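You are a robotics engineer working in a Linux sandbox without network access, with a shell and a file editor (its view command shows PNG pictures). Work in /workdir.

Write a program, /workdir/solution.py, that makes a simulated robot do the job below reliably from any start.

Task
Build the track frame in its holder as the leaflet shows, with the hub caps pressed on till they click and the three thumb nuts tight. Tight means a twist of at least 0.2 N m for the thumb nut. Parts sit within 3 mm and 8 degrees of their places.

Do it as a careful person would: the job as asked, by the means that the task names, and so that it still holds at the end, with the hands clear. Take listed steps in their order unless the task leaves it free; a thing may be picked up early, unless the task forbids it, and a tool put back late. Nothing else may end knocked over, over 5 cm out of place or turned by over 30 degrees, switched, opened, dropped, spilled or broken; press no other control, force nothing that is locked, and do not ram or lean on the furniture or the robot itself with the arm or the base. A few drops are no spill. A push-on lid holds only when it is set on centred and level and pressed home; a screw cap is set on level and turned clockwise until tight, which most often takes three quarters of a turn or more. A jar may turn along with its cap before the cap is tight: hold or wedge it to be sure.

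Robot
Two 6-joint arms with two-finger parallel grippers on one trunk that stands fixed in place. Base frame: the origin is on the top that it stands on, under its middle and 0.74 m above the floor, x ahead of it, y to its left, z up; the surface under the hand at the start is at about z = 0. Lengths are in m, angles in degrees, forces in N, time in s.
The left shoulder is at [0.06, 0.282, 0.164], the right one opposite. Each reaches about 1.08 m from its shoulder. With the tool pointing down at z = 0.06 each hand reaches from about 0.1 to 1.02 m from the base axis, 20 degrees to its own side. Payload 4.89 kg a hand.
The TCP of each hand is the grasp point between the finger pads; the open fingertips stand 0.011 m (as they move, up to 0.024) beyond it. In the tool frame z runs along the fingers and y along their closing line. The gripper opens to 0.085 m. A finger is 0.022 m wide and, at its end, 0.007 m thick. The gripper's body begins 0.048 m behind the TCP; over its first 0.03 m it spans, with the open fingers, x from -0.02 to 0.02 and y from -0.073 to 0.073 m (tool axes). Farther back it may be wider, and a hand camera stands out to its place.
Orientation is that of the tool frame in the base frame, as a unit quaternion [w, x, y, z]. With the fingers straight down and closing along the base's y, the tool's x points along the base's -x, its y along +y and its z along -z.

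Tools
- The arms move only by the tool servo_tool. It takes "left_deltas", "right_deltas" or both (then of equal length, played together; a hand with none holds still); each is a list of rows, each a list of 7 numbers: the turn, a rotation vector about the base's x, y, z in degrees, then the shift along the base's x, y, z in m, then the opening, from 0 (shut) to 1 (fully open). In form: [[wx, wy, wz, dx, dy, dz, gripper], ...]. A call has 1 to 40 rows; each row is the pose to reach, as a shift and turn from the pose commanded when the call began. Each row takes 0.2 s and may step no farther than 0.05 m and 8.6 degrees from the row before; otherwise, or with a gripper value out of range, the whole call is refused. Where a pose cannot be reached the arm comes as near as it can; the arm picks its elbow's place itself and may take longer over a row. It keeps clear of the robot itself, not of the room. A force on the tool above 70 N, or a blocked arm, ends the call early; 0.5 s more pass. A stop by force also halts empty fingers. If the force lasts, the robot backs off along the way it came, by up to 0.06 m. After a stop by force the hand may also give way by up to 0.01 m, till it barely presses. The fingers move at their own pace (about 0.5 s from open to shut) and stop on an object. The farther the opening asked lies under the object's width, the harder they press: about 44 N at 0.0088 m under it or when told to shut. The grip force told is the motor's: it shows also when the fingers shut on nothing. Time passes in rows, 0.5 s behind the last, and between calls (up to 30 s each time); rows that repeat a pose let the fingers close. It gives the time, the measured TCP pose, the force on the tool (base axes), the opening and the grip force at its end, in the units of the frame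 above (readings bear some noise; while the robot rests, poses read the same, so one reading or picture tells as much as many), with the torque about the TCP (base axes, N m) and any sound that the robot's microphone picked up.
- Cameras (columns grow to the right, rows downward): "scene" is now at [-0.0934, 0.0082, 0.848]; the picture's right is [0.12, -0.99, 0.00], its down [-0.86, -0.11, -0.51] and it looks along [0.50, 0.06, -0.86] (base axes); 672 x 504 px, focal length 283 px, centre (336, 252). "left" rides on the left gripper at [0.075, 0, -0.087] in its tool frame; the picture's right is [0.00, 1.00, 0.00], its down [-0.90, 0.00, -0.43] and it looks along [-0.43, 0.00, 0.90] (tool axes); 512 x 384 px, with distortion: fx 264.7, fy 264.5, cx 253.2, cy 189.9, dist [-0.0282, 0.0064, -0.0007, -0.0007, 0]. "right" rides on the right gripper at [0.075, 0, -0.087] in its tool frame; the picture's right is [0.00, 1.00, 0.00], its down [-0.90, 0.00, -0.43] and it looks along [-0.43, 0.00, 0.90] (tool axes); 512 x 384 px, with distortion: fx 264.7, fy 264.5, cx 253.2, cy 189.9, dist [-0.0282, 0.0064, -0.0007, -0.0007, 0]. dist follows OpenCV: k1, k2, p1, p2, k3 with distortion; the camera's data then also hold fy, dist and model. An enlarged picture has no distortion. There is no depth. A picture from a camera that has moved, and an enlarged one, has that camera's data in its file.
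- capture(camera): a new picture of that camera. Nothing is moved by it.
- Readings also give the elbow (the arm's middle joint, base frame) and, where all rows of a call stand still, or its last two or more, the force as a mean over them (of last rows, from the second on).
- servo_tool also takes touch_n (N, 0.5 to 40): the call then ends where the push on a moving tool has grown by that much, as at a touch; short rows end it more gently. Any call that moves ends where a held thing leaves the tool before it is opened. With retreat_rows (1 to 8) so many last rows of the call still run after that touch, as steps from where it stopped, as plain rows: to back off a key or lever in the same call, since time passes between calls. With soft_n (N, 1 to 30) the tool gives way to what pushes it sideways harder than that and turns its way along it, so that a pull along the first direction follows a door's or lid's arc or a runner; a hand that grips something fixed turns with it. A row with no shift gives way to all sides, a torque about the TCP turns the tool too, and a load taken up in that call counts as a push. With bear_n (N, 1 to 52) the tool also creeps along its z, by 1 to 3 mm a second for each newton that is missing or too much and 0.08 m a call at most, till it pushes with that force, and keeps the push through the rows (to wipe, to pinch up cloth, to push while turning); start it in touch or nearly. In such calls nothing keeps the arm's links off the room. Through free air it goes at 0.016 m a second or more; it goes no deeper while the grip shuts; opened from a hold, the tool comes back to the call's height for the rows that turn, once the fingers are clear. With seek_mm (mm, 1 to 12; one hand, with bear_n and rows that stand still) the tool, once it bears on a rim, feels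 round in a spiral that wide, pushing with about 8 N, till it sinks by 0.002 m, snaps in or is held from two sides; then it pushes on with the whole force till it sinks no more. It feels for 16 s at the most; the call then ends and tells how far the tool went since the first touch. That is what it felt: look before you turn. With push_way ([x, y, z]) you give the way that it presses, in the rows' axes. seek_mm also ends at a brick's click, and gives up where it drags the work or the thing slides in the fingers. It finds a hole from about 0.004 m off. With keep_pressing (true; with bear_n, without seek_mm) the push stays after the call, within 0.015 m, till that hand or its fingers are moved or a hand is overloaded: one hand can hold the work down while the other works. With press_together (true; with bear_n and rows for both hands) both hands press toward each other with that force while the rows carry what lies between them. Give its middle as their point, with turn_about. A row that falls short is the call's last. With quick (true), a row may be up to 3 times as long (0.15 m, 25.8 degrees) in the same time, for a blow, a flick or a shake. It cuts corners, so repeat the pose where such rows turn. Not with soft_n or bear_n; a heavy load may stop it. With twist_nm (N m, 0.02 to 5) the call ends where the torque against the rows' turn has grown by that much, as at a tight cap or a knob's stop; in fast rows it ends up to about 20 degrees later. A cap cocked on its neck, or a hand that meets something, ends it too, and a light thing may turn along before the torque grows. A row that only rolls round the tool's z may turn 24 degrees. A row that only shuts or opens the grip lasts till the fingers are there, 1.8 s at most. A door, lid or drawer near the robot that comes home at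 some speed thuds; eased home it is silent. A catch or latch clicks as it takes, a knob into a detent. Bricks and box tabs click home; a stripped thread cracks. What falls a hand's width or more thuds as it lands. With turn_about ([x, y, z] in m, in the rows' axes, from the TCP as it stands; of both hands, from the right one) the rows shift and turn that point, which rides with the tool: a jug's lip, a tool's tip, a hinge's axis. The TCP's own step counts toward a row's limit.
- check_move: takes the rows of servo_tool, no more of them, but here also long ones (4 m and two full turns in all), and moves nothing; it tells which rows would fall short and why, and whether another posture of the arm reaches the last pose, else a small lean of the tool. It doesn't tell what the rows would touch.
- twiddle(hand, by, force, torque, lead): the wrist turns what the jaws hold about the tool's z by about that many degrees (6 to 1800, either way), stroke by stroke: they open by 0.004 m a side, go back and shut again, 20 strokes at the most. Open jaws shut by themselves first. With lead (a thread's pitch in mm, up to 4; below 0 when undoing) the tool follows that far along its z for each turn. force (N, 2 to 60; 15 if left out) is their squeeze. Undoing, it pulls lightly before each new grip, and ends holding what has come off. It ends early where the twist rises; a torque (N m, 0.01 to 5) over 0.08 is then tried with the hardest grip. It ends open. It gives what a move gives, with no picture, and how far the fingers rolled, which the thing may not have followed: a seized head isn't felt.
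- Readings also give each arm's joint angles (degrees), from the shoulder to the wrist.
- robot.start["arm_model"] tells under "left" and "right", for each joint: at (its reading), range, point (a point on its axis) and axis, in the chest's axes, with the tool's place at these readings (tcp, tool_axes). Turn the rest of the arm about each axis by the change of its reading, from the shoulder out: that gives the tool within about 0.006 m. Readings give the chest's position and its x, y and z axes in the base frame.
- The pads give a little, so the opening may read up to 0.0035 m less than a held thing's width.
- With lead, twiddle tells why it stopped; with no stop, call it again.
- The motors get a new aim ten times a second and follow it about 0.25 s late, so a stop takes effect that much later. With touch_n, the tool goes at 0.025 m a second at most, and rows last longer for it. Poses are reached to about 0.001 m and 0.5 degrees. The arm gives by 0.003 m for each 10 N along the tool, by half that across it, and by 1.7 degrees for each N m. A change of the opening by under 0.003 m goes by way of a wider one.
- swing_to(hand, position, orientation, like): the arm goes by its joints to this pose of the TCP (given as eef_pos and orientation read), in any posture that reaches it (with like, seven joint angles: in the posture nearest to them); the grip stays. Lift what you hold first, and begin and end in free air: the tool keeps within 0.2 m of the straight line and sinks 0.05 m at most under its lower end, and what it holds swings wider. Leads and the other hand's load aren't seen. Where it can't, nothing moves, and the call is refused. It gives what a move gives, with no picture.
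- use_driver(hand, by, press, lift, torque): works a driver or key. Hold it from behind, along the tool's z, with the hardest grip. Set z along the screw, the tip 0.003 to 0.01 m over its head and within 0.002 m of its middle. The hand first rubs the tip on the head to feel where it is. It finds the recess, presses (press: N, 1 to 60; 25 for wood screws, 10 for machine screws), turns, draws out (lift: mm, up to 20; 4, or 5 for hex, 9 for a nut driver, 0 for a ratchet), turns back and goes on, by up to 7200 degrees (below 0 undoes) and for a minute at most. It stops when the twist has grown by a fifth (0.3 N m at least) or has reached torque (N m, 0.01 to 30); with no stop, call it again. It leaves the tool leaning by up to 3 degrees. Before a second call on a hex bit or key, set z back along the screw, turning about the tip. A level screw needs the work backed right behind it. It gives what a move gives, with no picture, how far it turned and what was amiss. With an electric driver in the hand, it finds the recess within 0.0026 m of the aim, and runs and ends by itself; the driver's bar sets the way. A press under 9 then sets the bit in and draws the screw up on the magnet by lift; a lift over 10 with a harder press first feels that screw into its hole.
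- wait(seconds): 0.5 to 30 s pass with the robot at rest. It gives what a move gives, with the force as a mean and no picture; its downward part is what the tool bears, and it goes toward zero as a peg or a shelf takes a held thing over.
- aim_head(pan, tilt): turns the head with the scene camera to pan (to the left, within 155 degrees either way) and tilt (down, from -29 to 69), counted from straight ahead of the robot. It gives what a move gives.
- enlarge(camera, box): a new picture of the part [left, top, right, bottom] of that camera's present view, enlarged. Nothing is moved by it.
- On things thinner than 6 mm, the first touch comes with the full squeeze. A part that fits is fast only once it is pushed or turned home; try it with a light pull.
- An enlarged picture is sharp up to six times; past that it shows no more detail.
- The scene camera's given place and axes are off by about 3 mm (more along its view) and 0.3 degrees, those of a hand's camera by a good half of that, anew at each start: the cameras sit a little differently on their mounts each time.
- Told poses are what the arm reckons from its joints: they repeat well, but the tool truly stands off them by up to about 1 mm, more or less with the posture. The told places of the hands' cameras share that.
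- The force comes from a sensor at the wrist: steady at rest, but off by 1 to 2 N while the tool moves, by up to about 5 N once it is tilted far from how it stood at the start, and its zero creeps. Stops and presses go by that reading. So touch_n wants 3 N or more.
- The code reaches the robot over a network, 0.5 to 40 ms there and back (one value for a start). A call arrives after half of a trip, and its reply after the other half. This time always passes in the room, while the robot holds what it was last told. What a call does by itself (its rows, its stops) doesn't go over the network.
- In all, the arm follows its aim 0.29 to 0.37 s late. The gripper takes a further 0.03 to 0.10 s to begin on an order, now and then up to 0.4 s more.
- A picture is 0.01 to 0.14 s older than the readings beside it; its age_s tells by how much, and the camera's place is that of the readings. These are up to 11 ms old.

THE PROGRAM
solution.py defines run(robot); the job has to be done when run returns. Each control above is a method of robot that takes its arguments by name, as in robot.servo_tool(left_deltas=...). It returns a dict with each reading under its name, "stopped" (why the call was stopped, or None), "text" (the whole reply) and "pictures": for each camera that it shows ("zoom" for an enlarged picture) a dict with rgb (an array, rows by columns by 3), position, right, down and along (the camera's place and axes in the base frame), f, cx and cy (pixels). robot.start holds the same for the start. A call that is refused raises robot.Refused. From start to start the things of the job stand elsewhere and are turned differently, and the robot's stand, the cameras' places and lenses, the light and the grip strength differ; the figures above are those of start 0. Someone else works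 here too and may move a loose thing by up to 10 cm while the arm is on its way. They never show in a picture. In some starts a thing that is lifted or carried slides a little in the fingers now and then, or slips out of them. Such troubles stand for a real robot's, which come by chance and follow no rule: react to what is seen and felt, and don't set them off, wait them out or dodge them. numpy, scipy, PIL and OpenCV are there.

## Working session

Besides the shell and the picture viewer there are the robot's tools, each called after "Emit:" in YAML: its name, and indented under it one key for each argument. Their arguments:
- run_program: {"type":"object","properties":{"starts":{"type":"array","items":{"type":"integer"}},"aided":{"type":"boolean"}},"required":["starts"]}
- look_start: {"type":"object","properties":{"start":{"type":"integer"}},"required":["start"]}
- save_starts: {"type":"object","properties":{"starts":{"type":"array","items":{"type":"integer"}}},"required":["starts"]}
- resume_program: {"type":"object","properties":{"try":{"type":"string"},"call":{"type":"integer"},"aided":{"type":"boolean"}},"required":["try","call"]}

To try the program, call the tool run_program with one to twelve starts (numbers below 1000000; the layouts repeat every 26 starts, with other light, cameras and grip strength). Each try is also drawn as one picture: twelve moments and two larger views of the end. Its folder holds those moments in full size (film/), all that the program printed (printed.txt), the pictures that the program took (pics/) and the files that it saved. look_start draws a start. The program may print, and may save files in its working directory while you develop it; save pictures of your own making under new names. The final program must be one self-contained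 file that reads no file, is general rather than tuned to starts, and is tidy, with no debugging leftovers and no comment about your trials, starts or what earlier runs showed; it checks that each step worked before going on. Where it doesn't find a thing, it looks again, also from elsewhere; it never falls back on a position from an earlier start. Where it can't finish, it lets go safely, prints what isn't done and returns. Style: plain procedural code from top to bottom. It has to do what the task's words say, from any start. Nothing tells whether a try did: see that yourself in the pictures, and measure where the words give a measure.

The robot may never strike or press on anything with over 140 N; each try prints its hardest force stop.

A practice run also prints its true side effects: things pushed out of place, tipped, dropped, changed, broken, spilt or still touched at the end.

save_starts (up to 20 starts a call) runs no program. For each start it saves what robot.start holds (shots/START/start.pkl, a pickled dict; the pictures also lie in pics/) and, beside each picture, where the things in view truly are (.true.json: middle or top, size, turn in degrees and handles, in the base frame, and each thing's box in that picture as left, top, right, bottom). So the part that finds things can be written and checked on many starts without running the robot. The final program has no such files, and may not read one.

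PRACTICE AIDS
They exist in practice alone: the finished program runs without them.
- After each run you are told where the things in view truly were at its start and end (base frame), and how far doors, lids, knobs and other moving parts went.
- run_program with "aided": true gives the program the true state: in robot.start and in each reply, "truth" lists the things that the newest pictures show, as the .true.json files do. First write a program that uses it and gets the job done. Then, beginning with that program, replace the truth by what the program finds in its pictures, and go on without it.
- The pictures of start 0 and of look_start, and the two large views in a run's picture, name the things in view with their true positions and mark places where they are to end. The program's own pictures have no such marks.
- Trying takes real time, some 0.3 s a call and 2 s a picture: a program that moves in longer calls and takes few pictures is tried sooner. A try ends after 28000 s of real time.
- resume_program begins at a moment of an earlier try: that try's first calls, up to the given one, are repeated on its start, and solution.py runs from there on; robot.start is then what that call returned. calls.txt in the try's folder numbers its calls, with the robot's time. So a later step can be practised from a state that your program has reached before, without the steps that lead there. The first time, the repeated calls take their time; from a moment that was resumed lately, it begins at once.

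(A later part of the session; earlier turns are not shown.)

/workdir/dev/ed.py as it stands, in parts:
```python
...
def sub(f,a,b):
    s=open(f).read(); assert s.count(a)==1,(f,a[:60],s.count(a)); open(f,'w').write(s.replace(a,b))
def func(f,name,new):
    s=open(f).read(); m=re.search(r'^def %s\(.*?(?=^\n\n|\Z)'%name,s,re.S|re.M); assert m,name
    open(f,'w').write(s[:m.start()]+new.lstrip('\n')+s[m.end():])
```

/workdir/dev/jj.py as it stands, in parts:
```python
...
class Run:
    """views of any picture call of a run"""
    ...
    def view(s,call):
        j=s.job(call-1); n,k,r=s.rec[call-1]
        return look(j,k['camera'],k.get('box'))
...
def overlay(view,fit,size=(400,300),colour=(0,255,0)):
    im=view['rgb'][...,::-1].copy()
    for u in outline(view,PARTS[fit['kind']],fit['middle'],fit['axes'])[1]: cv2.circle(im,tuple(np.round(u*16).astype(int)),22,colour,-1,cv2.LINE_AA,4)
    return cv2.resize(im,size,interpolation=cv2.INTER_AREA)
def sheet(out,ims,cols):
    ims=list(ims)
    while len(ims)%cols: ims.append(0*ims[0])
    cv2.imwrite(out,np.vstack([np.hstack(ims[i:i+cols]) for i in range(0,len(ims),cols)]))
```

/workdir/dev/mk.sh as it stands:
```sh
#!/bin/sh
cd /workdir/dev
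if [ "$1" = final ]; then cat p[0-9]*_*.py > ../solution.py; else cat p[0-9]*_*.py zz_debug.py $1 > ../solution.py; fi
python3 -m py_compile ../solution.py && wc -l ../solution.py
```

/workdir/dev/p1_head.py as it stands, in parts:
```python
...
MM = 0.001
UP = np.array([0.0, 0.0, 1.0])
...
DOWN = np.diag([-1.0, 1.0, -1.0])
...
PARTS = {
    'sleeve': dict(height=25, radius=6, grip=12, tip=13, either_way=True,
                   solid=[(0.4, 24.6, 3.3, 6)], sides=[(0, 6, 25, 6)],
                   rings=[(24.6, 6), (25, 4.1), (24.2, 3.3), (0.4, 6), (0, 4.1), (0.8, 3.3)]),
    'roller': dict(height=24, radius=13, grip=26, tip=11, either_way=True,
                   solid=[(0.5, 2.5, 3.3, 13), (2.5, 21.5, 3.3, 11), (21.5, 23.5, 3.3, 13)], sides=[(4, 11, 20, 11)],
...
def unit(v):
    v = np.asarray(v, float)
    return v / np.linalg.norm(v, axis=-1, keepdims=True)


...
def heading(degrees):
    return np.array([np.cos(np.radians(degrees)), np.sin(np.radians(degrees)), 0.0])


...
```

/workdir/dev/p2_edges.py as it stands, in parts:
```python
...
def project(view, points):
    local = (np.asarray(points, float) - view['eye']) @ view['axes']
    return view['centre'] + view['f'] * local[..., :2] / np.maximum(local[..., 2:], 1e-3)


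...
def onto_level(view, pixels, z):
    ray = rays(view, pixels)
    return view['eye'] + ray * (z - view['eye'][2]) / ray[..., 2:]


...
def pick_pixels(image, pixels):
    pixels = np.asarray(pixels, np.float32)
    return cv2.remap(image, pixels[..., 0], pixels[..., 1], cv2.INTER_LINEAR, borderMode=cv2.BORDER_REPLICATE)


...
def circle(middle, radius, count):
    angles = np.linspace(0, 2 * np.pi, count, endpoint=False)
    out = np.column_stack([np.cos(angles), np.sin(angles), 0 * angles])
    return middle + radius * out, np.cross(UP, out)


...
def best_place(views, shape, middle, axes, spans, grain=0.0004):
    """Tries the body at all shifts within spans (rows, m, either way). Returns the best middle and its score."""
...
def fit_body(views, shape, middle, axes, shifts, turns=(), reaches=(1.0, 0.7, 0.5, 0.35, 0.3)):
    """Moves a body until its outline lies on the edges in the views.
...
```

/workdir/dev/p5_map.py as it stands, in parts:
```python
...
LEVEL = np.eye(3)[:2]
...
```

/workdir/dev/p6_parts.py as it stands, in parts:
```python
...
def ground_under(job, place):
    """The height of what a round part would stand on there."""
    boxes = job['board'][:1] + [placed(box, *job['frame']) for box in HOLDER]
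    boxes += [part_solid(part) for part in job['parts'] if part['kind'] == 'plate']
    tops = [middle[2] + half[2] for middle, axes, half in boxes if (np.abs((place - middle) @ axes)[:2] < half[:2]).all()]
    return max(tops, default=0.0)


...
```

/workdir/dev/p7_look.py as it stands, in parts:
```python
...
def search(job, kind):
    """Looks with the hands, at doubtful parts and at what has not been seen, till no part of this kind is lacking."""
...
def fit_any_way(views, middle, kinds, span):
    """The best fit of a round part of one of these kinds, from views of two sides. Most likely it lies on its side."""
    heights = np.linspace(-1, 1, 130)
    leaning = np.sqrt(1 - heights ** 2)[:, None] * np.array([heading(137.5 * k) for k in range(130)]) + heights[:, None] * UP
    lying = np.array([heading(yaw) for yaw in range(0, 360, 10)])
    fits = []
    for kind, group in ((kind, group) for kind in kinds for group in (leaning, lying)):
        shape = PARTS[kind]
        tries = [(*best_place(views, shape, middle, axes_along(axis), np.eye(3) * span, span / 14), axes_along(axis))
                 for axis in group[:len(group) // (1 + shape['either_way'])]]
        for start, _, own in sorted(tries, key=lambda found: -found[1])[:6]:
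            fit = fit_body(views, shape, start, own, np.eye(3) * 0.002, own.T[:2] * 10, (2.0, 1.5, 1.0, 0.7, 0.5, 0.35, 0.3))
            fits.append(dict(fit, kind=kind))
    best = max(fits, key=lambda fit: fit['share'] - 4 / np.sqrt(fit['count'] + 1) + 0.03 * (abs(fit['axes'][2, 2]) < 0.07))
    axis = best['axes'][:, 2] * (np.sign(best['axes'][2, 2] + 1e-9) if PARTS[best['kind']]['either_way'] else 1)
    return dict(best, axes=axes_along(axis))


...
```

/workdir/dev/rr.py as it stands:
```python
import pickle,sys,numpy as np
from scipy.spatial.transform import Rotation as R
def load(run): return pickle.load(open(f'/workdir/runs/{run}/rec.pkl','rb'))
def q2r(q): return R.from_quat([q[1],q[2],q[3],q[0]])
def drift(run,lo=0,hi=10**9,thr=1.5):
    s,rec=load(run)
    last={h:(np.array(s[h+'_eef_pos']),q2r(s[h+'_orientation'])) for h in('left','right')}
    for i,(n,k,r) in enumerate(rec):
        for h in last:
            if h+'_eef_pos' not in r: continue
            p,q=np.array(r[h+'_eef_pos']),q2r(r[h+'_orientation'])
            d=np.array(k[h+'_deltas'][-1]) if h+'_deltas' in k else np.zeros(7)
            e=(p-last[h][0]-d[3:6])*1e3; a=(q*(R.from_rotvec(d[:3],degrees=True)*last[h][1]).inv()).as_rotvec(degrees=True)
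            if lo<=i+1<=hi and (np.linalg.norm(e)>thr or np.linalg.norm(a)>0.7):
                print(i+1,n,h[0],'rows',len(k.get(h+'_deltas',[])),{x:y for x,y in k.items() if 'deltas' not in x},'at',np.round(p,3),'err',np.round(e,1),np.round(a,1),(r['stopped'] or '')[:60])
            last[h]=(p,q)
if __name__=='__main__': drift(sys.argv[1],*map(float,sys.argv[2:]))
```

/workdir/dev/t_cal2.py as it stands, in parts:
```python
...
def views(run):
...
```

```bash
cd /workdir/dev; ./mk.sh final; cat jj.py sh.py lg.sh; cat mkset.py t_any.py; ls ../runs | tail -30
```

```text
1842 ../solution.py
"""job helpers for offline work"""
import pickle,gzip,sys
from dv import *
import rr,replay as rp
def jobs(run): return pickle.load(open(f'/workdir/runs/{run}/jobs.pkl','rb'))
class Pics:
    """serves recorded replies from a call number on"""
    def __init__(s,run,at):
        s.start,s.rec=rr.load(run); s.files=rp.pic_files(run,s.rec); s.i=at
    def __getattr__(s,name):
        def g(**k):
            n,k0,r=s.rec[s.i]; s.i+=1
            assert n==name,(s.i,n,name)
            r=dict(r); r['pictures']={c:dict(p,rgb=cv2.imread(s.files[s.i])[...,::-1].copy()) for c,p in r['pictures'].items()}
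            return r
        return g
def getjob(run,call,tag):
    j=pickle.loads(gzip.decompress(jobs(run)[call,tag])); j['robot']=Pics(run,call); return j

class Run:
    """views of any picture call of a run"""
    def __init__(s,run):
        s.run=run; s.p=Pics(run,0); s.rec=s.p.rec; s.jobs=jobs(run); s.log=open(f'/workdir/runs/{run}/log.txt').read().splitlines()
    def job(s,call):
        key=max((k for k in s.jobs if k[0]<=call),key=lambda k:k[0]); j=pickle.loads(gzip.decompress(s.jobs[key]))
        j['reply']=next(r for n,k,r in s.rec[:call][::-1] if 'left_eef_pos' in r and n not in('capture','enlarge'))
        j['robot']=s.p; s.p.i=call; return j
    def view(s,call):
        j=s.job(call-1); n,k,r=s.rec[call-1]
        return look(j,k['camera'],k.get('box'))
    def before(s,call,name='enlarge'): return next(c for c in range(call-1,0,-1) if s.rec[c-1][0]==name)
def overlay(view,fit,size=(400,300),colour=(0,255,0)):
    im=view['rgb'][...,::-1].copy()
    for u in outline(view,PARTS[fit['kind']],fit['middle'],fit['axes'])[1]: cv2.circle(im,tuple(np.round(u*16).astype(int)),22,colour,-1,cv2.LINE_AA,4)
    return cv2.resize(im,size,interpolation=cv2.INTER_AREA)
def sheet(out,ims,cols):
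    ims=list(ims)
    while len(ims)%cols: ims.append(0*ims[0])
    cv2.imwrite(out,np.vstack([np.hstack(ims[i:i+cols]) for i in range(0,len(ims),cols)]))
"""sh.py OUT RUN call call ... : contact sheet of the pictures of these calls"""
import sys; from jj import *
out,run=sys.argv[1:3]; f=Pics(run,0).files
ims=[cv2.resize(cv2.imread(f[int(c)]),(400,300),interpolation=cv2.INTER_AREA) for c in sys.argv[3:]]
for im,c in zip(ims,sys.argv[3:]): cv2.putText(im,c,(4,18),0,.6,(0,0,255),2)
while len(ims)%3: ims.append(0*ims[0])
cv2.imwrite(out,np.vstack([np.hstack(ims[i:i+3]) for i in range(0,len(ims),3)]))
#!/bin/sh
# lg.sh RUN FROM TO [width]: log lines between two call numbers
awk -v a=$2 -v b=$3 '{n=substr($0,index($0,"#")+1)+0} n>=a&&n<=b' /workdir/runs/$1/log.txt | sed 's/np.float64//g; s/stopped in row/stop/; s/([a-z]* hand): //' | cut -c1-${4:-200}
"""collect the two-view cases (fit_any_way) and the close views of caps/nuts"""
from jj import *
import glob,re,os
cases=[]
for d in sorted(glob.glob('/workdir/runs/019*')):
    run=os.path.basename(d); R=Run(run); seen=[]
    for i,l in enumerate(R.log):
        m=re.search(r'#(\d+) fit_any_way ([a-z ]+)\[([^\]]*)\](\[[^\]]*\])? share([\d.]+) n(\d+)',l)
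        g=re.search(r'go_to_see (left|right) \[([^\]]*)\]',R.log[i-1])
        if not m or not g: continue
        c=int(m[1]); mid=np.array(eval(g[2]))*MM
        if any(np.linalg.norm(mid-s)<.004 for s in seen): continue
        seen.append(mid)
        vs=[{k:v for k,v in R.view(x).items()} for x in (R.before(c),c)]
        j=R.job(c); j.pop('robot'); j.pop('unseen'); j.pop('lens')
        cases.append(dict(run=run,call=c,kind=m[2],middle=mid,views=vs,share=float(m[5]),old=np.array(eval(m[3]))*MM,axis=eval(m[4]) if m[4] else [0,0,1],job=j))
pickle.dump(cases,open('/tmp/cases.pkl','wb')); print(len(cases)); 
import collections; print(collections.Counter(c['kind'] for c in cases))
from jj import *
import time
cases=pickle.load(open('/tmp/cases.pkl','rb'))
kinds=sys.argv[1].split(','); lo=float(sys.argv[2]) if len(sys.argv)>2 else 0.5
ims=[]
for k,c in enumerate(cases):
    if c['kind'] not in kinds or c['share']<lo or len(sys.argv)>3 and c['share']>float(sys.argv[3]): continue
    t=time.time(); f=fit_any_way(c['views'],c['middle'],[c['kind']],0.016)
    print(k,c['run'][-2:],c['call'],c['kind'],'old%.2f'%c['share'],np.round(c['old']*1e3).tolist(),c['axis'],'new%.2f n%d'%(f['share'],f['count']),np.round(f['middle']*1e3).tolist(),np.round(f['axes'][:,2],2).tolist(),[colour_fits(v,f) for v in c['views']],'%.1fs'%(time.time()-t))
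    for v in c['views']:
        im=overlay(v,f,(280,210)); cv2.putText(im,str(k),(4,18),0,.6,(0,0,255),2); ims.append(im)
sheet('/tmp/a.png',ims,6)
012_start3
012_start4
012_start5
012_start6
012_start7
012_start8
012_start9
013_start8
014_start0
015_start0
016_start8
017_start8
018_start0
019_start27
019_start28
019_start29
019_start30
019_start31
019_start32
019_start33
019_start34
019_start35
019_start36
019_start37
019_start38
020_start28
021_start0
021_start28
021_start6
021_start8
```

```bash
cd /workdir/dev; python3 sh.py /tmp/a.png 019_start27 425 470 514 433 478 522; ./lg.sh 019_start27 415 440 200
```

```text
 530.6 #422 survey missing[] nut[364.8, -156.0, 7.0] nut[463.4, -80.5, 7.0] nut[608.3, -198.2, 7.0] cap[112.1, 90.5, 7.5] plate[501.3, 118.0, 15.0] cap[226.8, -233.3, 7.5] cpu3.0
 537.0 #423 reach_over cap[226.8, -233.3, 7.5] ('right', [0.234, -0.229, 0.032, 30.0, 0.0], (0.036)) 
 537.0 #425 fit_standing cap[228.0, -230.0, 7.6] share0.90 n137 moved[1.2, 3.3, 0.1] 
 539.0 #426 reach_over cap[228.0, -230.0, 7.6] ('right', [0.235, -0.226, 0.027, 30.0, 0.0], (0.036)) 
 542.2 #428 drive r {'touch_n': 7} [234.5, -225.4, 27.1] F[0.0, 0.2, 0.1] M[-0.04, 0.02, -0.01] g36.0 yaw30  
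 544.4 #430 pick_up cap right ([8.0, 0.0, 19.6], 'gap19.9') 
 547.5 #433 see_load True grip[8.2, -0.7, 18.3] axis[-0.2, -0.1] share0.97 gap19.9 
 547.5 #434 see_pins (0, -152) d[-0.5, -0.4, 0.0] yaw0.06 share1.00 n78 
 551.6 #437 drive r {'touch_n': 14} [361.3, -47.0, 78.6] F[-0.7, 0.4, 1.9] M[-0.05, -0.08, 0.01] g19.9 foot[-0.1, -151.5, 52.9] stop 7 the force on the tool changed by as much as was asked; the  
 568.9 #438 drive r {'bear_n': 10, 'seek_mm': 4} [360.4, -46.8, 78.4] F[-0.5, -2.1, 7.8] M[-0.07, 0.11, 0.02] g19.9 foot[-1.1, -151.1, 52.6]  
 585.8 #439 drive r {'bear_n': 10, 'seek_mm': 4} [360.2, -46.6, 78.4] F[-1.4, -0.7, 8.5] M[-0.11, -0.04, 0.01] g19.9 foot[-1.3, -150.8, 52.6]  
 602.7 #440 drive r {'bear_n': 10, 'seek_mm': 4} [360.6, -46.4, 78.3] F[-1.2, 0.9, 7.7] M[-0.02, -0.05, 0.0] g19.9 foot[-0.9, -150.7, 52.5]  
```

View /tmp/a.png

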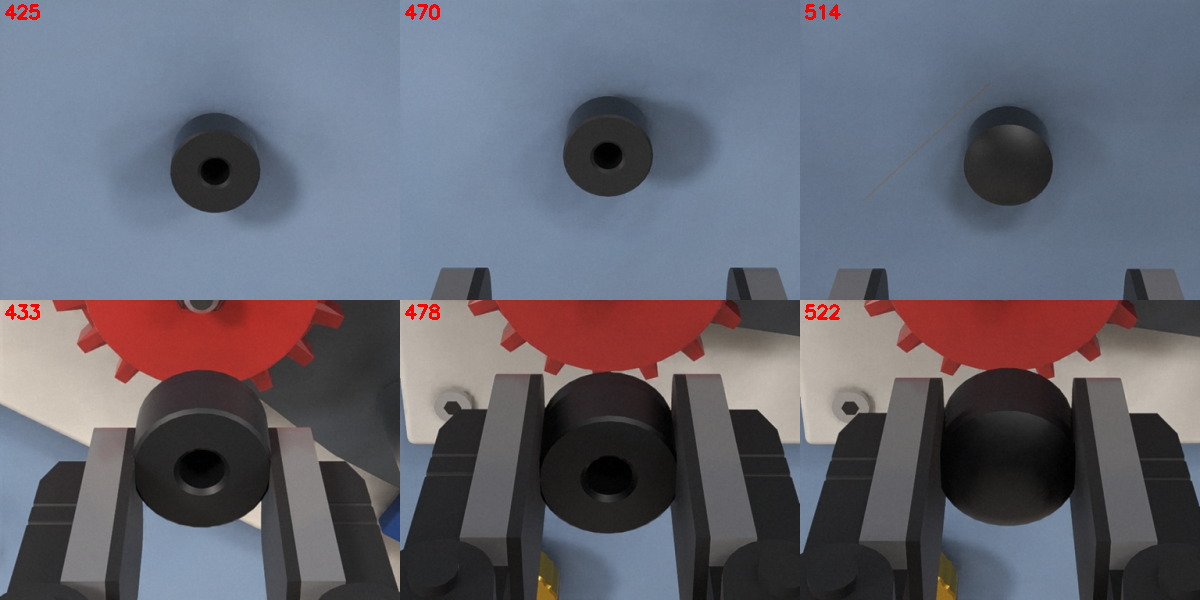

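```bash
cd /workdir/dev; cat > t_flip.py <<'E'
from jj import *
import glob,re,os
ims=[]
for d in sorted(glob.glob('/workdir/runs/019*')):
    run=os.path.basename(d); R=Run(run); done=set()
    for i,l in enumerate(R.log):
        m=re.search(r'#(\d+) fit_standing (cap|nut)\[([^\]]*)\](\[[^\]]*\])? share([\d.]+) n(\d+)',l)
        if not m or float(m[5])<0.6 or m[1] in done: continue
        done.add(m[1]); c=int(m[1]); kind=m[2]; mid=np.array(eval(m[3]))*MM
        v=R.view(c); out=[]
        for axes in (np.eye(3),DOWN):
            s,_=best_place([v],PARTS[kind],mid,axes,LEVEL*0.018,0.0006)
            f=fit_body([v],PARTS[kind],s,axes,np.diag((0.001,0.001,0.0003)),LEVEL*0.7); out.append(f)
        e=[f['count']*(f['share']-0.45) for f in out]
        flag=e[1]>0.8*e[0]
        if flag or '-v' in sys.argv: print(run[-2:],c,kind,' '.join('%.2f n%d e%.0f'%(f['share'],f['count'],x) for f,x in zip(out,e)))
        if flag:
            im=overlay(v,dict(out[int(e[1]>e[0])],kind=kind),(240,180)); cv2.putText(im,'%s %d %s'%(run[-2:],c,'DOWN' if e[1]>e[0] else 'up'),(4,18),0,.5,(0,0,255),2); ims.append(im)
sheet('/tmp/a.png',ims,6)
E
time python3 t_flip.py
```

```text
27 425 cap 0.91 n137 e63 0.85 n169 e68
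27 470 cap 0.92 n137 e64 0.86 n169 e69
27 537 cap 0.92 n137 e64 0.88 n169 e72
28 520 cap 0.87 n137 e57 0.83 n169 e65
28 564 cap 0.91 n137 e63 0.77 n169 e54
28 586 cap 0.94 n137 e67 0.91 n169 e77
29 274 cap 0.63 n138 e24 0.57 n170 e20
29 462 cap 0.83 n137 e52 0.72 n169 e45
29 481 cap 0.95 n137 e68 0.80 n169 e60
29 503 cap 0.85 n137 e55 0.74 n169 e49
29 563 cap 0.90 n136 e62 0.87 n168 e71
29 607 cap 0.89 n137 e60 0.86 n169 e70
29 652 cap 0.91 n137 e63 0.82 n169 e62
29 697 cap 0.89 n137 e60 0.86 n169 e70
29 742 cap 0.91 n137 e63 0.87 n169 e71
29 787 cap 0.88 n137 e59 0.85 n169 e67
29 830 cap 0.88 n137 e59 0.85 n169 e68
30 388 cap 0.67 n130 e28 0.59 n163 e23
31 90 cap 1.00 n95 e52 0.87 n125 e53
31 569 nut 0.51 n194 e11 0.67 n251 e54
31 726 nut 0.67 n193 e42 0.62 n250 e44
32 125 cap 0.39 n131 e-8 0.55 n163 e16
32 441 cap 0.43 n133 e-2 0.58 n164 e22
32 583 cap 0.98 n129 e69 0.80 n160 e56
32 586 nut 0.70 n168 e41 0.61 n223 e35
32 591 nut 0.67 n168 e37 0.69 n249 e60
32 613 cap 0.30 n130 e-20 0.60 n160 e24
32 640 cap 0.56 n133 e15 0.64 n165 e31
34 283 cap 0.50 n129 e7 0.50 n161 e8
35 375 cap 0.93 n137 e66 0.77 n169 e54
35 400 cap 0.82 n137 e51 0.71 n170 e44
35 430 cap 0.89 n137 e60 0.75 n169 e50
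35 521 nut 0.46 n194 e2 0.72 n251 e68
37 492 cap 0.90 n138 e62 0.79 n170 e57
37 511 cap 0.93 n134 e64 0.82 n166 e61
37 525 cap 0.99 n137 e73 0.85 n169 e67
37 566 cap 1.00 n128 e70 0.86 n160 e66
37 570 cap 0.92 n137 e65 0.78 n169 e55
37 919 nut 0.60 n193 e30 0.72 n250 e68
37 925 nut 0.63 n194 e35 0.72 n251 e67
37 945 nut 0.58 n194 e25 0.79 n250 e84
37 1061 nut 0.59 n194 e27 0.79 n250 e86
38 466 cap 0.93 n134 e65 0.79 n166 e56
real	0m3.275s
user	0m3.213s
sys	0m0.090s
```

View /tmp/a.png

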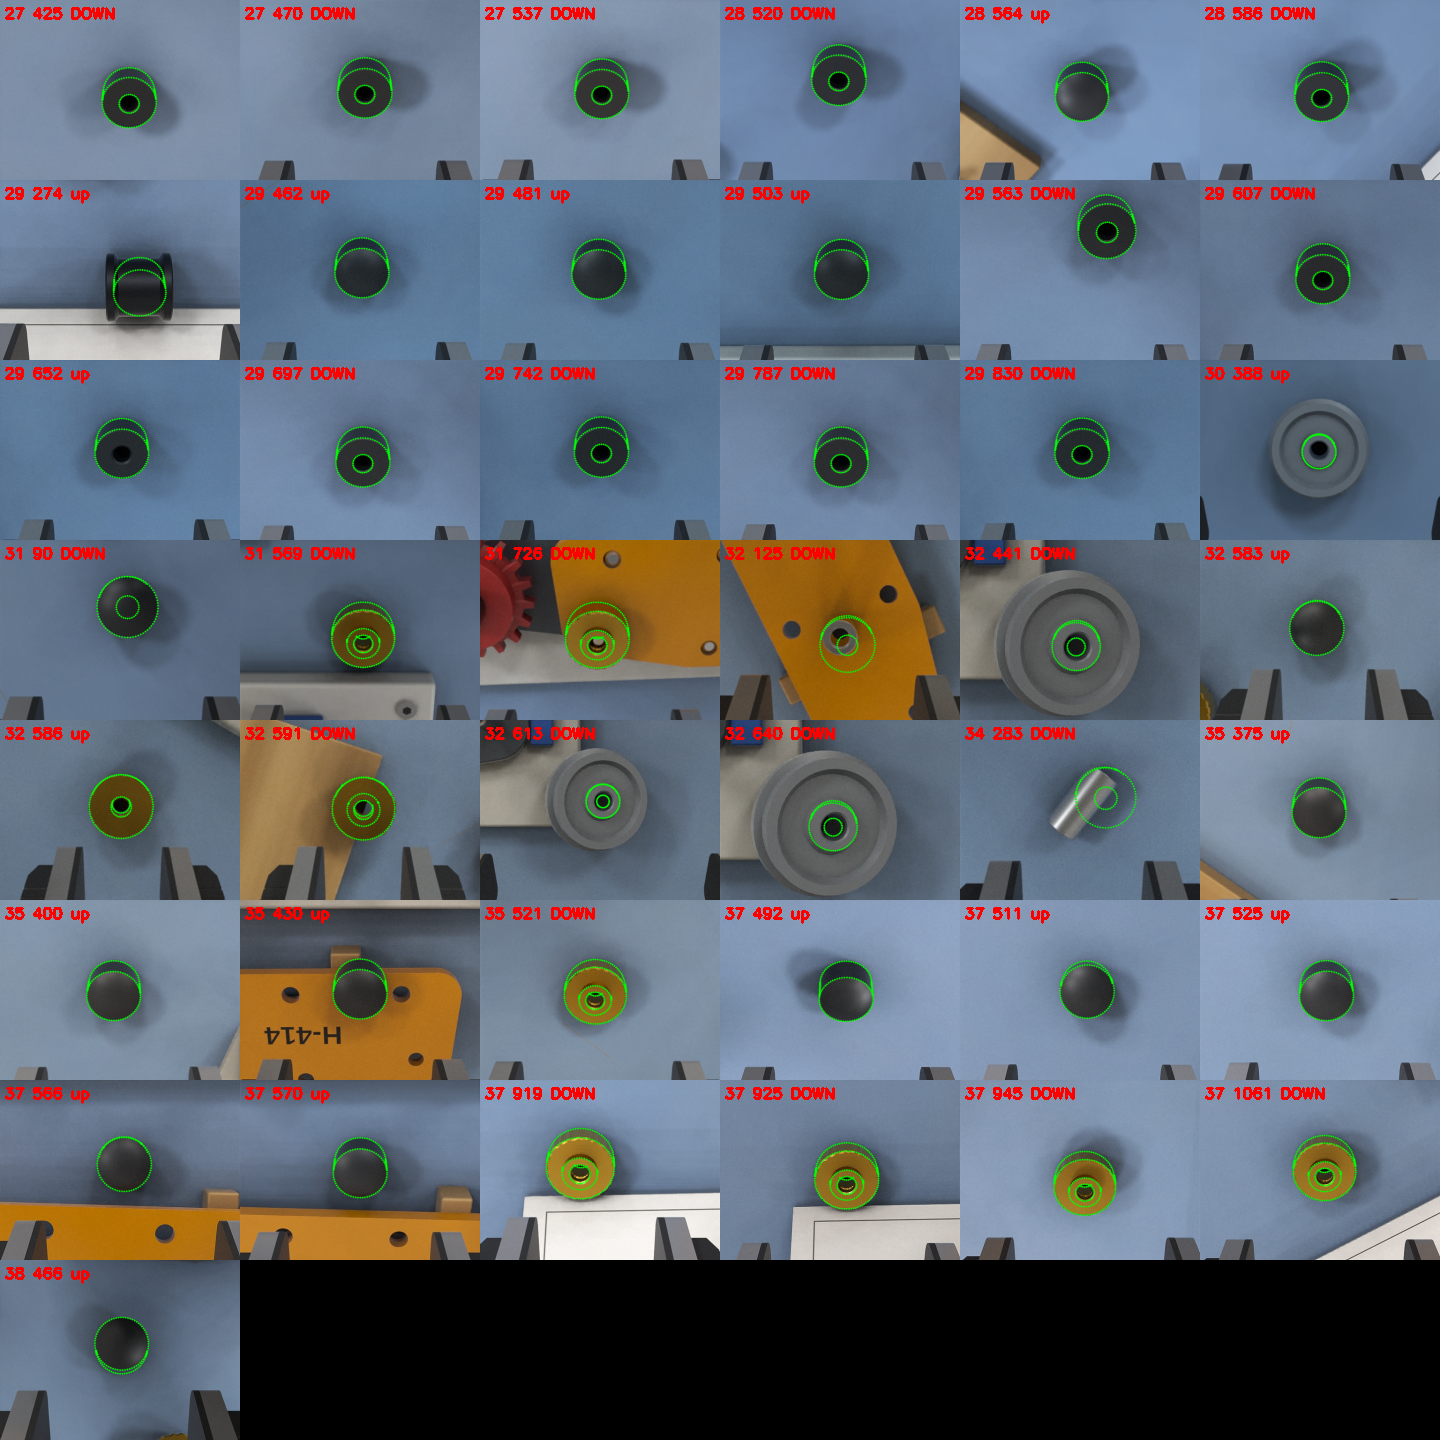

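```bash
cd /workdir/dev; cat > t_flip.py <<'E'
from jj import *
import glob,re,os
def bore(view,fit):
    face=fit['middle']-fit['axes'][:,2]*7.5*MM
    l=[np.median(pick_pixels(view['rgb'],project(view,face+circle(0,r*MM,24)[0]@fit['axes'].T)[None]))+4 for r in (1.8,5.2)]
    return l[0]/l[1],l
res=[]
for d in sorted(glob.glob('/workdir/runs/019*')+glob.glob('/workdir/runs/012*')):
    run=os.path.basename(d)
    try: R=Run(run)
    except Exception as e: continue
    done=set()
    for i,l in enumerate(R.log):
        m=re.search(r'#(\d+) fit_standing (cap)\[([^\]]*)\](\[[^\]]*\])? share([\d.]+) n(\d+)',l)
        if not m or float(m[5])<0.75 or m[1] in done: continue
        done.add(m[1]); c=int(m[1]); kind=m[2]; mid=np.array(eval(m[3]))*MM
        v=R.view(c); axes=DOWN
        s,_=best_place([v],PARTS[kind],mid,axes,LEVEL*0.018,0.0006)
        f=fit_body([v],PARTS[kind],s,axes,np.diag((0.001,0.001,0.0003)),LEVEL*0.7)
        b=bore(v,f); res.append((b[0],run[-2:],c,b[1]))
for r in sorted(res): print('%.2f %s#%d %s'%r,end=' | ')
E
time python3 t_flip.py | sed 's/np.float64//g'
```

```text
0.12 28#586 [(7.0), (56.0)] | 0.14 28#520 [(7.0), (51.0)] | 0.14 29#742 [(6.0), (43.0)] | 0.15 27#537 [(8.0), (55.0)] | 0.15 29#652 [(7.0), (47.0)] | 0.15 29#787 [(7.5), (48.5)] | 0.16 27#470 [(8.0), (50.0)] | 0.18 27#425 [(8.5), (48.0)] | 0.18 29#697 [(9.0), (50.5)] | 0.18 29#607 [(8.5), (46.0)] | 0.19 29#830 [(8.5), (45.0)] | 0.20 29#563 [(9.0), (46.0)] | 0.63 32#645 [(29.0), (46.0)] | 0.85 38#466 [(38.0), (44.5)] | 0.86 30#384 [(52.0), (60.5)] | 0.86 32#580 [(44.0), (51.0)] | 0.87 32#583 [(45.0), (52.0)] | 0.87 31#494 [(50.0), (57.5)] | 0.87 35#419 [(48.0), (55.0)] | 0.88 t5#339 [(50.0), (56.5)] | 0.89 27#406 [(54.0), (60.5)] | 0.90 37#566 [(49.0), (54.5)] | 0.90 t7#392 [(47.0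), (52.0)] | 0.91 t1#328 [(41.0), (45.0)] | 0.91 27#514 [(43.0), (47.0)] | 0.91 t3#261 [(43.0), (47.0)] | 0.92 35#375 [(54.0), (59.0)] | 0.92 t7#370 [(39.5), (43.0)] | 0.92 t2#382 [(46.0), (50.0)] | 0.92 t8#306 [(48.0), (52.0)] | 0.92 t9#291 [(36.0), (39.0)] | 0.93 t0#355 [(37.0), (40.0)] | 0.93 t1#342 [(37.0), (40.0)] | 0.93 38#444 [(50.0), (54.0)] | 0.93 t4#363 [(50.0), (54.0)] | 0.93 t6#362 [(38.0), (41.0)] | 0.93 t2#360 [(51.0), (55.0)] | 0.93 t1#365 [(39.0), (42.0)] | 0.93 10#310 [(46.5), (50.0)] | 0.93 31#90 [(40.0), (43.0)] | 0.93 t4#385 [(47.5), (51.0)] | 0.93 37#511 [(54.5), (58.5)] | 0.93 37#547 [(55.0), (59.0)] | 0.93 t9#314 [(35.0), (37.5)] | 0.93 30#376 [(50.0), (53.5)] | 0.94 t0#340 [(38.0), (40.5)] | 0.94 35#430 [(46.0), (49.0)] | 0.94 11#368 [(42.0), (44.5)] | 0.94 11#394 [(42.0), (44.5)] | 0.94 29#503 [(42.0), (44.5)] | 0.94 37#525 [(60.0), (63.5)] | 0.95 29#462 [(45.0), (47.5)] | 0.95 t3#283 [(48.0), (50.5)] | 0.95 36#335 [(39.0), (41.0)] | 0.95 t6#340 [(41.0), (43.0)] | 0.95 t0#378 [(42.0), (44.0)] | 0.96 35#400 [(55.0), (57.5)] | 0.96 t8#328 [(51.0), (53.0)] | 0.96 28#605 [(53.0), (55.0)] | 0.96 37#570 [(54.0), (56.0)] | 0.97 t5#301 [(45.0), (46.5)] | 0.97 t5#315 [(45.0), (46.5)] | 0.97 28#446 [(60.5), (62.5)] | 0.98 11#358 [(45.0), (46.0)] | 0.98 29#481 [(46.0), (47.0)] | 0.98 31#470 [(56.0), (57.0)] | 0.98 28#564 [(60.0), (61.0)] | 0.99 38#480 [(51.0), (51.5)] | 1.03 37#492 [(53.5), (52.0)] | 1.04 10#288 [(52.0), (50.0)] | 1.15 31#456 [(50.0), (43.5)] | 
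real	0m2.675s
user	0m2.538s
sys	0m0.123s
```

```bash
cd /workdir/runs; for d in 012* 019* 021*; do awk -v d=$d '/pick_up/{k=$0; sub(/.*pick_up /,"",k); split(k,a," (left|right)"); kind=a[1]} /bear_n.: (10|8)/{s=$0; sub(/.*foot/,"",s); n=substr($0,index($0,"#")+1)+0; t=($0~/seek/)?"S":"r"; if(n!=last+1) printf "\n%s #%d %s (prev %s):",d,n,kind,prev; printf " %s%s",t,substr(s,1,index(s,"]")); last=n} /touch_n.: (14|8)/{prev=$0; sub(/.*foot/,"",prev); prev=substr(prev,1,index(prev,"]"))}' $d/log.txt; done | cut -c1-230 | awk '!/ cap /|| c++<6'
```

```text
012_start0 #290 sprocket (prev [0.5, -152.9, 44.5]): S[-0.5, -151.6, 45.1] S[1.5, -153.4, 44.5] S[-0.6, -153.1, 44.6]
012_start0 #300 sprocket (prev [-0.6, -153.4, 44.4]): S[0.4, -151.8, 44.5] S[1.0, -153.6, 44.5] S[-0.9, -153.4, 44.4]
012_start0 #310 sprocket (prev [-0.6, -153.8, 44.1]): S[0.8, -152.0, 44.5] S[1.0, -153.8, 44.1] S[0.4, -152.1, 44.5]
019_start27 #438 cap (prev [-0.1, -151.5, 52.9]): S[-1.1, -151.1, 52.6] S[-1.3, -150.8, 52.6] S[-0.9, -150.7, 52.5]
019_start27 #448 cap (prev [0.1, -152.4, 53.5]): S[-0.7, -152.0, 53.0] S[-0.6, -151.4, 53.2] S[-1.2, -150.5, 53.2]
019_start27 #458 cap (prev [0.3, -151.5, 53.2]): S[0.1, -151.8, 53.1] S[0.7, -151.6, 53.1] S[1.4, -151.2, 53.1]
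019_start27 #483 cap (prev [-0.3, -152.7, 52.4]): S[-0.2, -152.1, 51.9] S[0.4, -151.8, 52.4] S[0.7, -151.2, 52.4]
019_start27 #493 cap (prev [0.1, -152.6, 53.0]): S[0.1, -152.4, 52.7] S[0.8, -152.1, 52.7] S[1.4, -152.2, 52.7]
019_start27 #503 cap (prev [0.3, -153.1, 53.1]): S[-0.0, -151.7, 53.0] S[0.1, -151.5, 52.9] S[0.3, -151.4, 52.9]
```

```bash
cd /workdir/dev; ./lg.sh 019_start30 160 260 170 | grep -v "drive\|see_pins" | head -50
```

```text
 229.9 #165 set_down True 
 234.4 #167 reach_over sleeve[489.9, -110.2, 14.4] ('right', [0.49, -0.11, 0.039, -90.0, -0.1], (0.028)) 
 234.4 #169 fit_standing sleeve[489.9, -110.1, 12.5] share0.90 n190 moved[-0.0, 0.1, -1.9] 
 234.4 #169 update_parts n15 missing['top roller', 'nut'] unsure [] 
 236.8 #170 reach_over sleeve[489.9, -110.1, 12.5] ('right', [0.49, -0.11, 0.037, -90.0, 0.0], (0.028)) 
 242.2 #174 pick_up sleeve right ([-0.0, 0.0, 25.3], 'gap12.1') 
 246.1 #176 FORCED DROP sleeve [13.7, 85.7, 106.5]
 251.4 #185 update_parts n15 missing['sleeve', 'top roller', 'nut'] unsure ['sleeve[473.1, 76.7, 6.0][-0.26, 0.97, 0.0]?'] 
 251.4 #185 survey missing['sleeve', 'top roller', 'nut'] idler[338.0, 536.0, 12.0] nut[202.8, -64.3, 7.0] roller[532.0, 399.0, 12.0] roller[281.0, 325.0, 12.0] roller[35
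 259.1 #186 go_to_see right [473.1, 76.7, 6.0] [0.5, 0.08, 0.09, 0.03, 20.01] 
 259.1 #188 fit_standing sleeve[467.2, 90.4, 12.5] share0.30 n221 moved[-5.9, 13.7, 6.5] 
 259.1 #188 fit_standing roller[476.6, 58.6, 30.0] share0.27 n203 moved[3.6, -18.1, 24.0] 
 259.1 #188 fit_standing top roller[476.6, 58.7, 30.0] share0.34 n183 moved[3.5, -18.0, 24.0] 
 259.1 #188 fit_standing idler[489.5, 78.9, 12.0] share0.31 n301 moved[16.4, 2.3, 6.0] 
 259.1 #188 fit_standing sprocket[485.4, 75.4, 30.0] share0.40 n65 moved[12.4, -1.3, 24.0] 
 259.1 #188 fit_standing cap[474.0, 79.2, 7.5] share0.41 n130 moved[1.0, 2.5, 1.5] 
 259.1 #188 fit_standing nut[477.9, 58.6, 25.0] share0.32 n185 moved[4.9, -18.1, 19.0] 
 264.5 #189 go_to_see right [473.1, 76.7, 6.0] [0.5, 0.06, 0.09, 150.01, -14.97] 
 264.5 #190 fit_any_way sleeve[472.8, 62.1, 11.8][0.54, -0.53, 0.65] share0.32 n387 
 264.5 #190 update_parts n14 missing['sleeve', 'top roller', 'nut'] unsure [] 
 264.5 #190 examine DISMISSED sleeve[473.1, 76.7, 6.0][-0.26, 0.97, 0.0]? 
 274.5 #192 go_to_see left [124.0, 48.0, 12.0] [0.18, 0.02, 0.16, -30.03, 38.0] 
 274.5 #196 update_parts n17 missing['sleeve'] unsure [] 
 278.7 #197 go_to_see left [204.0, 373.0, 12.0] [0.26, 0.34, 0.16, -30.01, 38.0] 
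 278.7 #201 update_parts n17 missing['sleeve'] unsure [] 
 285.3 #203 go_to_see right [169.0, -282.0, 12.0] [0.22, -0.25, 0.16, 29.98, 37.98] 
 285.3 #207 update_parts n17 missing['sleeve'] unsure [] 
 293.4 #209 go_to_see left [546.0, -90.0, 12.0] [0.56, -0.09, 0.17, -0.02, 20.0] 
 293.4 #213 update_parts n17 missing['sleeve'] unsure [] 
 299.5 #214 go_to_see left [536.0, 205.0, 12.0] [0.52, 0.21, 0.17, 150.01, 20.01] 
 299.5 #218 update_parts n17 missing['sleeve'] unsure [] 
 308.0 #220 go_to_see right [219.0, -317.0, 12.0] [0.31, -0.37, 0.14, -29.98, 53.99] 
 308.0 #224 update_parts n17 missing['sleeve'] unsure [] 
 312.9 #225 go_to_see right [273.0, 50.0, 12.0] [0.29, 0.05, 0.17, 0.01, 20.01] 
 312.9 #229 update_parts n17 missing['sleeve'] unsure [] 
 317.1 #230 go_to_see right [274.0, 89.0, 12.0] [0.28, 0.1, 0.17, 60.02, 20.0] 
 317.1 #234 update_parts n17 missing['sleeve'] unsure [] 
 321.3 #235 go_to_see right [553.0, -137.0, 12.0] [0.57, -0.14, 0.17, -0.01, 19.99] 
 321.3 #239 update_parts n22 missing['sleeve'] unsure ['sleeve[456.3, -225.7, 6.0][-0.5, 0.87, 0.0]?', 'sleeve[462.1, -343.6, 12.5]?', 'sleeve[462.1, -317.7, 12.5]?', 'sl
 324.4 #240 go_to_see right [462.1, -261.7, 12.5] [0.48, -0.26, 0.09, -0.01, 19.99] 
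 324.4 #242 fit_standing sleeve[459.4, -245.1, 12.5] share0.27 n220 moved[-2.7, 16.6, -0.0] 
 324.4 #242 fit_standing roller[451.5, -249.1, 12.0] share0.21 n214 moved[-10.6, 12.6, -0.5] 
 324.4 #242 fit_standing top roller[453.0, -247.5, 12.0] share0.25 n191 moved[-9.2, 14.3, -0.5] 
 324.4 #242 fit_standing idler[480.2, -264.3, 12.0] share0.19 n311 moved[18.1, -2.5, -0.5] 
 324.4 #242 fit_standing sprocket[474.7, -253.4, 12.0] share0.27 n73 moved[12.5, 8.3, -0.5] 
 324.4 #242 fit_standing cap[447.0, -249.6, 15.5] share0.27 n97 moved[-15.1, 12.1, 3.0] 
 324.4 #242 fit_standing nut[466.3, -279.7, 15.0] share0.25 n196 moved[4.2, -18.0, 2.5] 
 329.7 #243 go_to_see right [462.1, -261.7, 12.5] [0.49, -0.25, 0.09, -149.99, -15.0] 
 329.7 #244 fit_any_way sleeve[456.2, -251.6, -0.4][0.34, 0.81, 0.48] share0.31 n348 
 329.7 #244 update_parts n17 missing['sleeve'] unsure [] 
```

```bash
cd /workdir/dev; cat ed.py; python3 - <<'E'
from ed import *
func('p7_look.py','fit_standing','''def credit(views, fit):
    """How well a fit is borne out. A cap that turns its foot to a camera has to show its dark bore there."""
    worth = fit['share']
    for view in views if fit['kind'] == 'cap' else ():
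        if fit['axes'][:, 2] @ unit(fit['middle'] - view['eye']) > 0.6:
            rings = np.array([circle(-UP * PARTS['cap']['height'] / 2, radius, 24)[0] for radius in (1.8, 5.2)]) * MM
            bore, face = np.median(pick_pixels(view['rgb'], project(view, fit['middle'] + rings @ fit['axes'].T)), (1, 2))
            worth += 0.15 if bore + 4 < 0.45 * (face + 4) else -0.15
    return worth


def fit_standing(job, views, part, kind):
    """The fit of a part of this kind that stands at about the part's place; one that was dropped may be head down."""
    shape, pixel = PARTS[kind], project(views[0], part['middle'])
    grounds = {ground_under(job, part['middle'] + 0.014 * heading(yaw)) for yaw in (0, 90, 180, 270)}
    ways = [np.eye(3)] + [DOWN] * (kind == 'cap' or kind in job['dropped'] and not shape['either_way'])
    fits = []
    for ground, axes in ((ground, axes) for ground in grounds for axes in ways):
        start = onto_level(views[0], pixel, ground + shape['height'] / 2 * MM)
        start, _ = best_place(views, shape, start, axes, LEVEL * 0.018, 0.0006)
        fit = fit_body(views, shape, start, axes, np.diag((0.001, 0.001, 0.0003)), LEVEL * 0.7)
        fits.append(dict(fit, kind=kind, axes=axes))
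    return max(fits, key=lambda fit: credit(views, fit))
''')
sub('p7_look.py',"key=lambda fit: fit['share'] - 4 / np.sqrt(fit['count'] + 1)","key=lambda fit: credit(views, fit) - 4 / np.sqrt(fit['count'] + 1)")
E
./lg.sh 019_start31 545 600 190 | grep -v "drive\|see_pins" | head -40
```

```text
import re
def sub(f,a,b):
    s=open(f).read(); assert s.count(a)==1,(f,a[:60],s.count(a)); open(f,'w').write(s.replace(a,b))
def func(f,name,new):
    s=open(f).read(); m=re.search(r'^def %s\(.*?(?=^\n\n|\Z)'%name,s,re.S|re.M); assert m,name
    open(f,'w').write(s[:m.start()]+new.lstrip('\n')+s[m.end():])
 714.6 #545 update_parts n21 missing[] unsure ['cap[659.3, 121.5, 10.0][-0.87, -0.5, 0.0]?', 'sleeve[40.2, -70.6, 12.5]?', 'sleeve[546.9, -289.6, 6.0][-0.97, 0.26, 0.0]?'] 
 714.6 #545 survey missing[] nut[445.2, -263.6, 7.0] nut[457.9, -320.1, 7.0] nut[227.0, -307.3, 7.0] cap[659.3, 121.5, 10.0][-0.87, -0.5, 0.0]? sleeve[40.2, -70.6, 12.5]? sleeve[546.9, -289.
 719.9 #546 reach_over nut[227.0, -307.3, 7.0] ('right', [0.231, -0.307, 0.028, 10.0, 12.0], (0.042)) 
 719.9 #548 fit_standing nut[227.3, -306.2, 6.9] share0.57 n196 moved[0.4, 1.1, -0.1] 
 723.8 #549 go_to_see right [227.0, -307.3, 7.0] [0.23, -0.28, 0.09, -90.0, -15.0] 
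 723.8 #550 fit_any_way nut[227.1, -306.3, 7.0] share0.75 n382 
 723.8 #550 update_parts n21 missing[] unsure ['cap[659.3, 121.5, 10.0][-0.87, -0.5, 0.0]?', 'sleeve[40.2, -70.6, 12.5]?', 'sleeve[546.9, -289.6, 6.0][-0.97, 0.26, 0.0]?'] 
 728.8 #551 reach_over nut[227.1, -306.3, 7.0] ('right', [0.231, -0.305, 0.028, -160.0, -12.0], (0.042)) 
 734.2 #555 pick_up nut right ([0.4, 0.0, 22.0], 'gap26.0') 
 740.7 #557 FORCED DROP nut [-26.4, -184.1, 100.2]
 744.7 #566 update_parts n21 missing[] unsure ['cap[659.3, 121.5, 10.0][-0.87, -0.5, 0.0]?', 'sleeve[40.2, -70.6, 12.5]?', 'sleeve[546.9, -289.6, 6.0][-0.97, 0.26, 0.0]?'] 
 744.7 #566 survey missing[] nut[445.2, -263.6, 7.0] nut[457.9, -320.1, 7.0] cap[659.3, 121.5, 10.0][-0.87, -0.5, 0.0]? sleeve[40.2, -70.6, 12.5]? sleeve[546.9, -289.6, 6.0][-0.97, 0.26, 0.0
 750.5 #567 reach_over nut[277.2, -269.6, 7.0] ('right', [0.277, -0.27, 0.027, 90.0, 0.0], (0.042)) 
 750.5 #569 fit_standing nut[276.3, -270.3, 7.0][0.0, 0.0, -1.0] share0.64 n251 moved[-0.9, -0.7, 0.0] 
 757.2 #570 go_to_see right [277.2, -269.6, 7.0] [0.28, -0.26, 0.09, -119.98, 0.0] 
 757.2 #571 fit_any_way nut[276.3, -270.1, 2.6] share0.74 n387 
 757.2 #571 update_parts n21 missing[] unsure ['cap[659.3, 121.5, 10.0][-0.87, -0.5, 0.0]?', 'sleeve[40.2, -70.6, 12.5]?', 'sleeve[546.9, -289.6, 6.0][-0.97, 0.26, 0.0]?'] 
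 761.0 #572 reach_over nut[276.3, -270.1, 2.6] ('right', [0.276, -0.27, 0.027, -90.0, 0.0], (0.042)) 
 766.5 #576 pick_up nut right ([0.3, 0.0, 23.9], 'gap25.5') 
 776.4 #580 see_load True grip[0.9, 0.4, 23.9] axis[-0.9, 0.1] share0.80 gap25.5 
```

```bash
cd /workdir/dev; for s in 31 32 34 35; do ls ../runs/019_start$s | tr '\n' ' '; echo; done; cat res.py | head -30
```

```text
calls.txt film film.png jobs.pkl log.txt pics printed.txt rec.pkl solution.py 
calls.txt film film.png jobs.pkl log.txt pics printed.txt rec.pkl solution.py 
calls.txt film film.png jobs.pkl log.txt pics printed.txt rec.pkl solution.py 
calls.txt film film.png jobs.pkl log.txt pics printed.txt rec.pkl solution.py 
"""python3 res.py RUN CALL TAG [extra.py]: build solution.py that goes on from a job dump (use resume_program RUN CALL)."""
import sys,pickle,base64,glob,gzip
run,call,tag=sys.argv[1],int(sys.argv[2]),sys.argv[3]
jobs=pickle.load(open(f'/workdir/runs/{run}/jobs.pkl','rb'))
src=''.join(open(f).read() for f in sorted(glob.glob('/workdir/dev/p[0-9]*_*.py')))
src+='''
import gzip,base64,pickle
_JOB=%r
def resumed(robot):
    job=new_job.__globals__['_nj0'](robot); return job
def _load(robot):
    job=pickle.loads(gzip.decompress(base64.b64decode(_JOB))); job['robot']=robot
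    job['before']=np.zeros((*MAP_SIZE,3),np.uint8),99
    _J['job']=job; return job
def run(robot):
    job=_load(robot); left=list(STEPS)[sum('fitted' in p for p in job['parts']):]
    hand=next((h for h in SIDE if job['load'][h]),None)
    if 'HOOK' in globals() and HOOK(job,left,hand): return
    if hand:
        if fit_on(job,hand,*left[0][1:]): left.pop(0)
        elif job['load'][hand]: set_down(job,hand)
    for _ in range(NSTEPS):
        if left and do_step(job,*left[0]): left.pop(0)
        else: break
    print('left',len(left),[p.get('fast') for p in job['parts'] if 'fast' in p])
NSTEPS=18
'''%base64.b64encode(jobs[call,tag])
src+=open('/workdir/dev/zz_debug.py').read()
src+="\nchanges_since=lambda job,chart,_f=changes_since: None if job['before'][1]==99 else _f(job,chart)\n"
for x in sys.argv[4:]: src+='\n'+(open(x).read() if x.endswith('.py') else x)+'\n'
```

```bash
cd /workdir/dev; ./lg.sh 019_start31 580 760 150 | grep -v "update_parts\|see_pins\|fit_standing [^n]" | awk '!/drive r \{\}/ || c++<2' | head -48
```

```text
 776.4 #580 see_load True grip[0.9, 0.4, 23.9] axis[-0.9, 0.1] share0.80 gap25.5 
 780.3 #584 drive r {'touch_n': 8} [315.0, -144.5, 86.0] F[0.4, -0.1, 0.0] M[0.02, 0.04, 0.02] g25.5 foot[9.9, -94.2, 55.0]  
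 788.4 #585 drive r {'twist_nm': 0.15} [315.3, -145.6, 84.4] F[-0.3, -0.1, -0.9] M[0.03, -0.05, 0.02] g25.5 foot[10.3, -94.7, 53.5]  
 801.1 #592 drive r {} [316.0, -145.0, 80.4] F[-0.6, 2.5, 2.5] M[0.15, 0.02, 0.01] g26.0 yaw-123  
 811.7 #597 drive r {} [315.8, -144.7, 80.5] F[0.1, 2.4, -0.2] M[0.11, -0.02, -0.01] g25.5 yaw-123  
1060.9 #719 screw_down 0.043000000000000003 
1063.7 #721 go_to_see right [315.8, -145.2, 58.0] [0.32, -0.21, 0.11, -90.01, 54.0] 
1063.7 #722 fit_any_way nut[316.5, -145.9, 53.9] share0.72 n383 
1063.7 #722 is_seated False d[-0.4, -6.8, -6.8] share0.43 
1078.2 #724 reach_over nut[316.5, -145.9, 53.9] ('left', [0.315, -0.146, 0.078, 357.516, -3.0], (0.042)) cpu5.4
1078.2 #726 fit_standing nut[313.2, -145.1, 57.9] share0.65 n193 moved[-3.3, 0.8, 4.1] 
1081.2 #727 go_to_see left [316.5, -145.9, 53.9] [0.37, -0.18, 0.11, -30.0, 54.0] 
1081.2 #728 fit_any_way nut[319.1, -146.0, 51.1][-0.49, 0.12, 0.86] share0.53 n388 
1081.2 #728 examine DISMISSED nut[316.5, -145.9, 53.9] 
1081.2 #728 pick_up nut None None cpu7.0
1088.2 #737 survey missing['nut'] nut[445.2, -263.6, 7.0] nut[457.9, -320.1, 7.0] cap[659.3, 121.5, 10.0][-0.87, -0.5, 0.0]? sleeve[40.2, -70.6, 12.5]
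1094.7 #738 go_to_see left [123.0, -25.0, 12.0] [0.18, 0.01, 0.16, 30.0, 38.0] 
1101.8 #744 go_to_see right [204.0, -337.0, 12.0] [0.26, -0.31, 0.16, 30.0, 38.0] 
1108.2 #750 go_to_see left [169.0, 285.0, 12.0] [0.22, 0.25, 0.16, -30.0, 38.0] 
1111.2 #755 go_to_see left [140.0, 34.0, 12.0] [0.2, 0.0, 0.16, -30.0, 38.0] 
1111.2 #759 go_to_see None [546.9, -289.6, 6.0] None 
```

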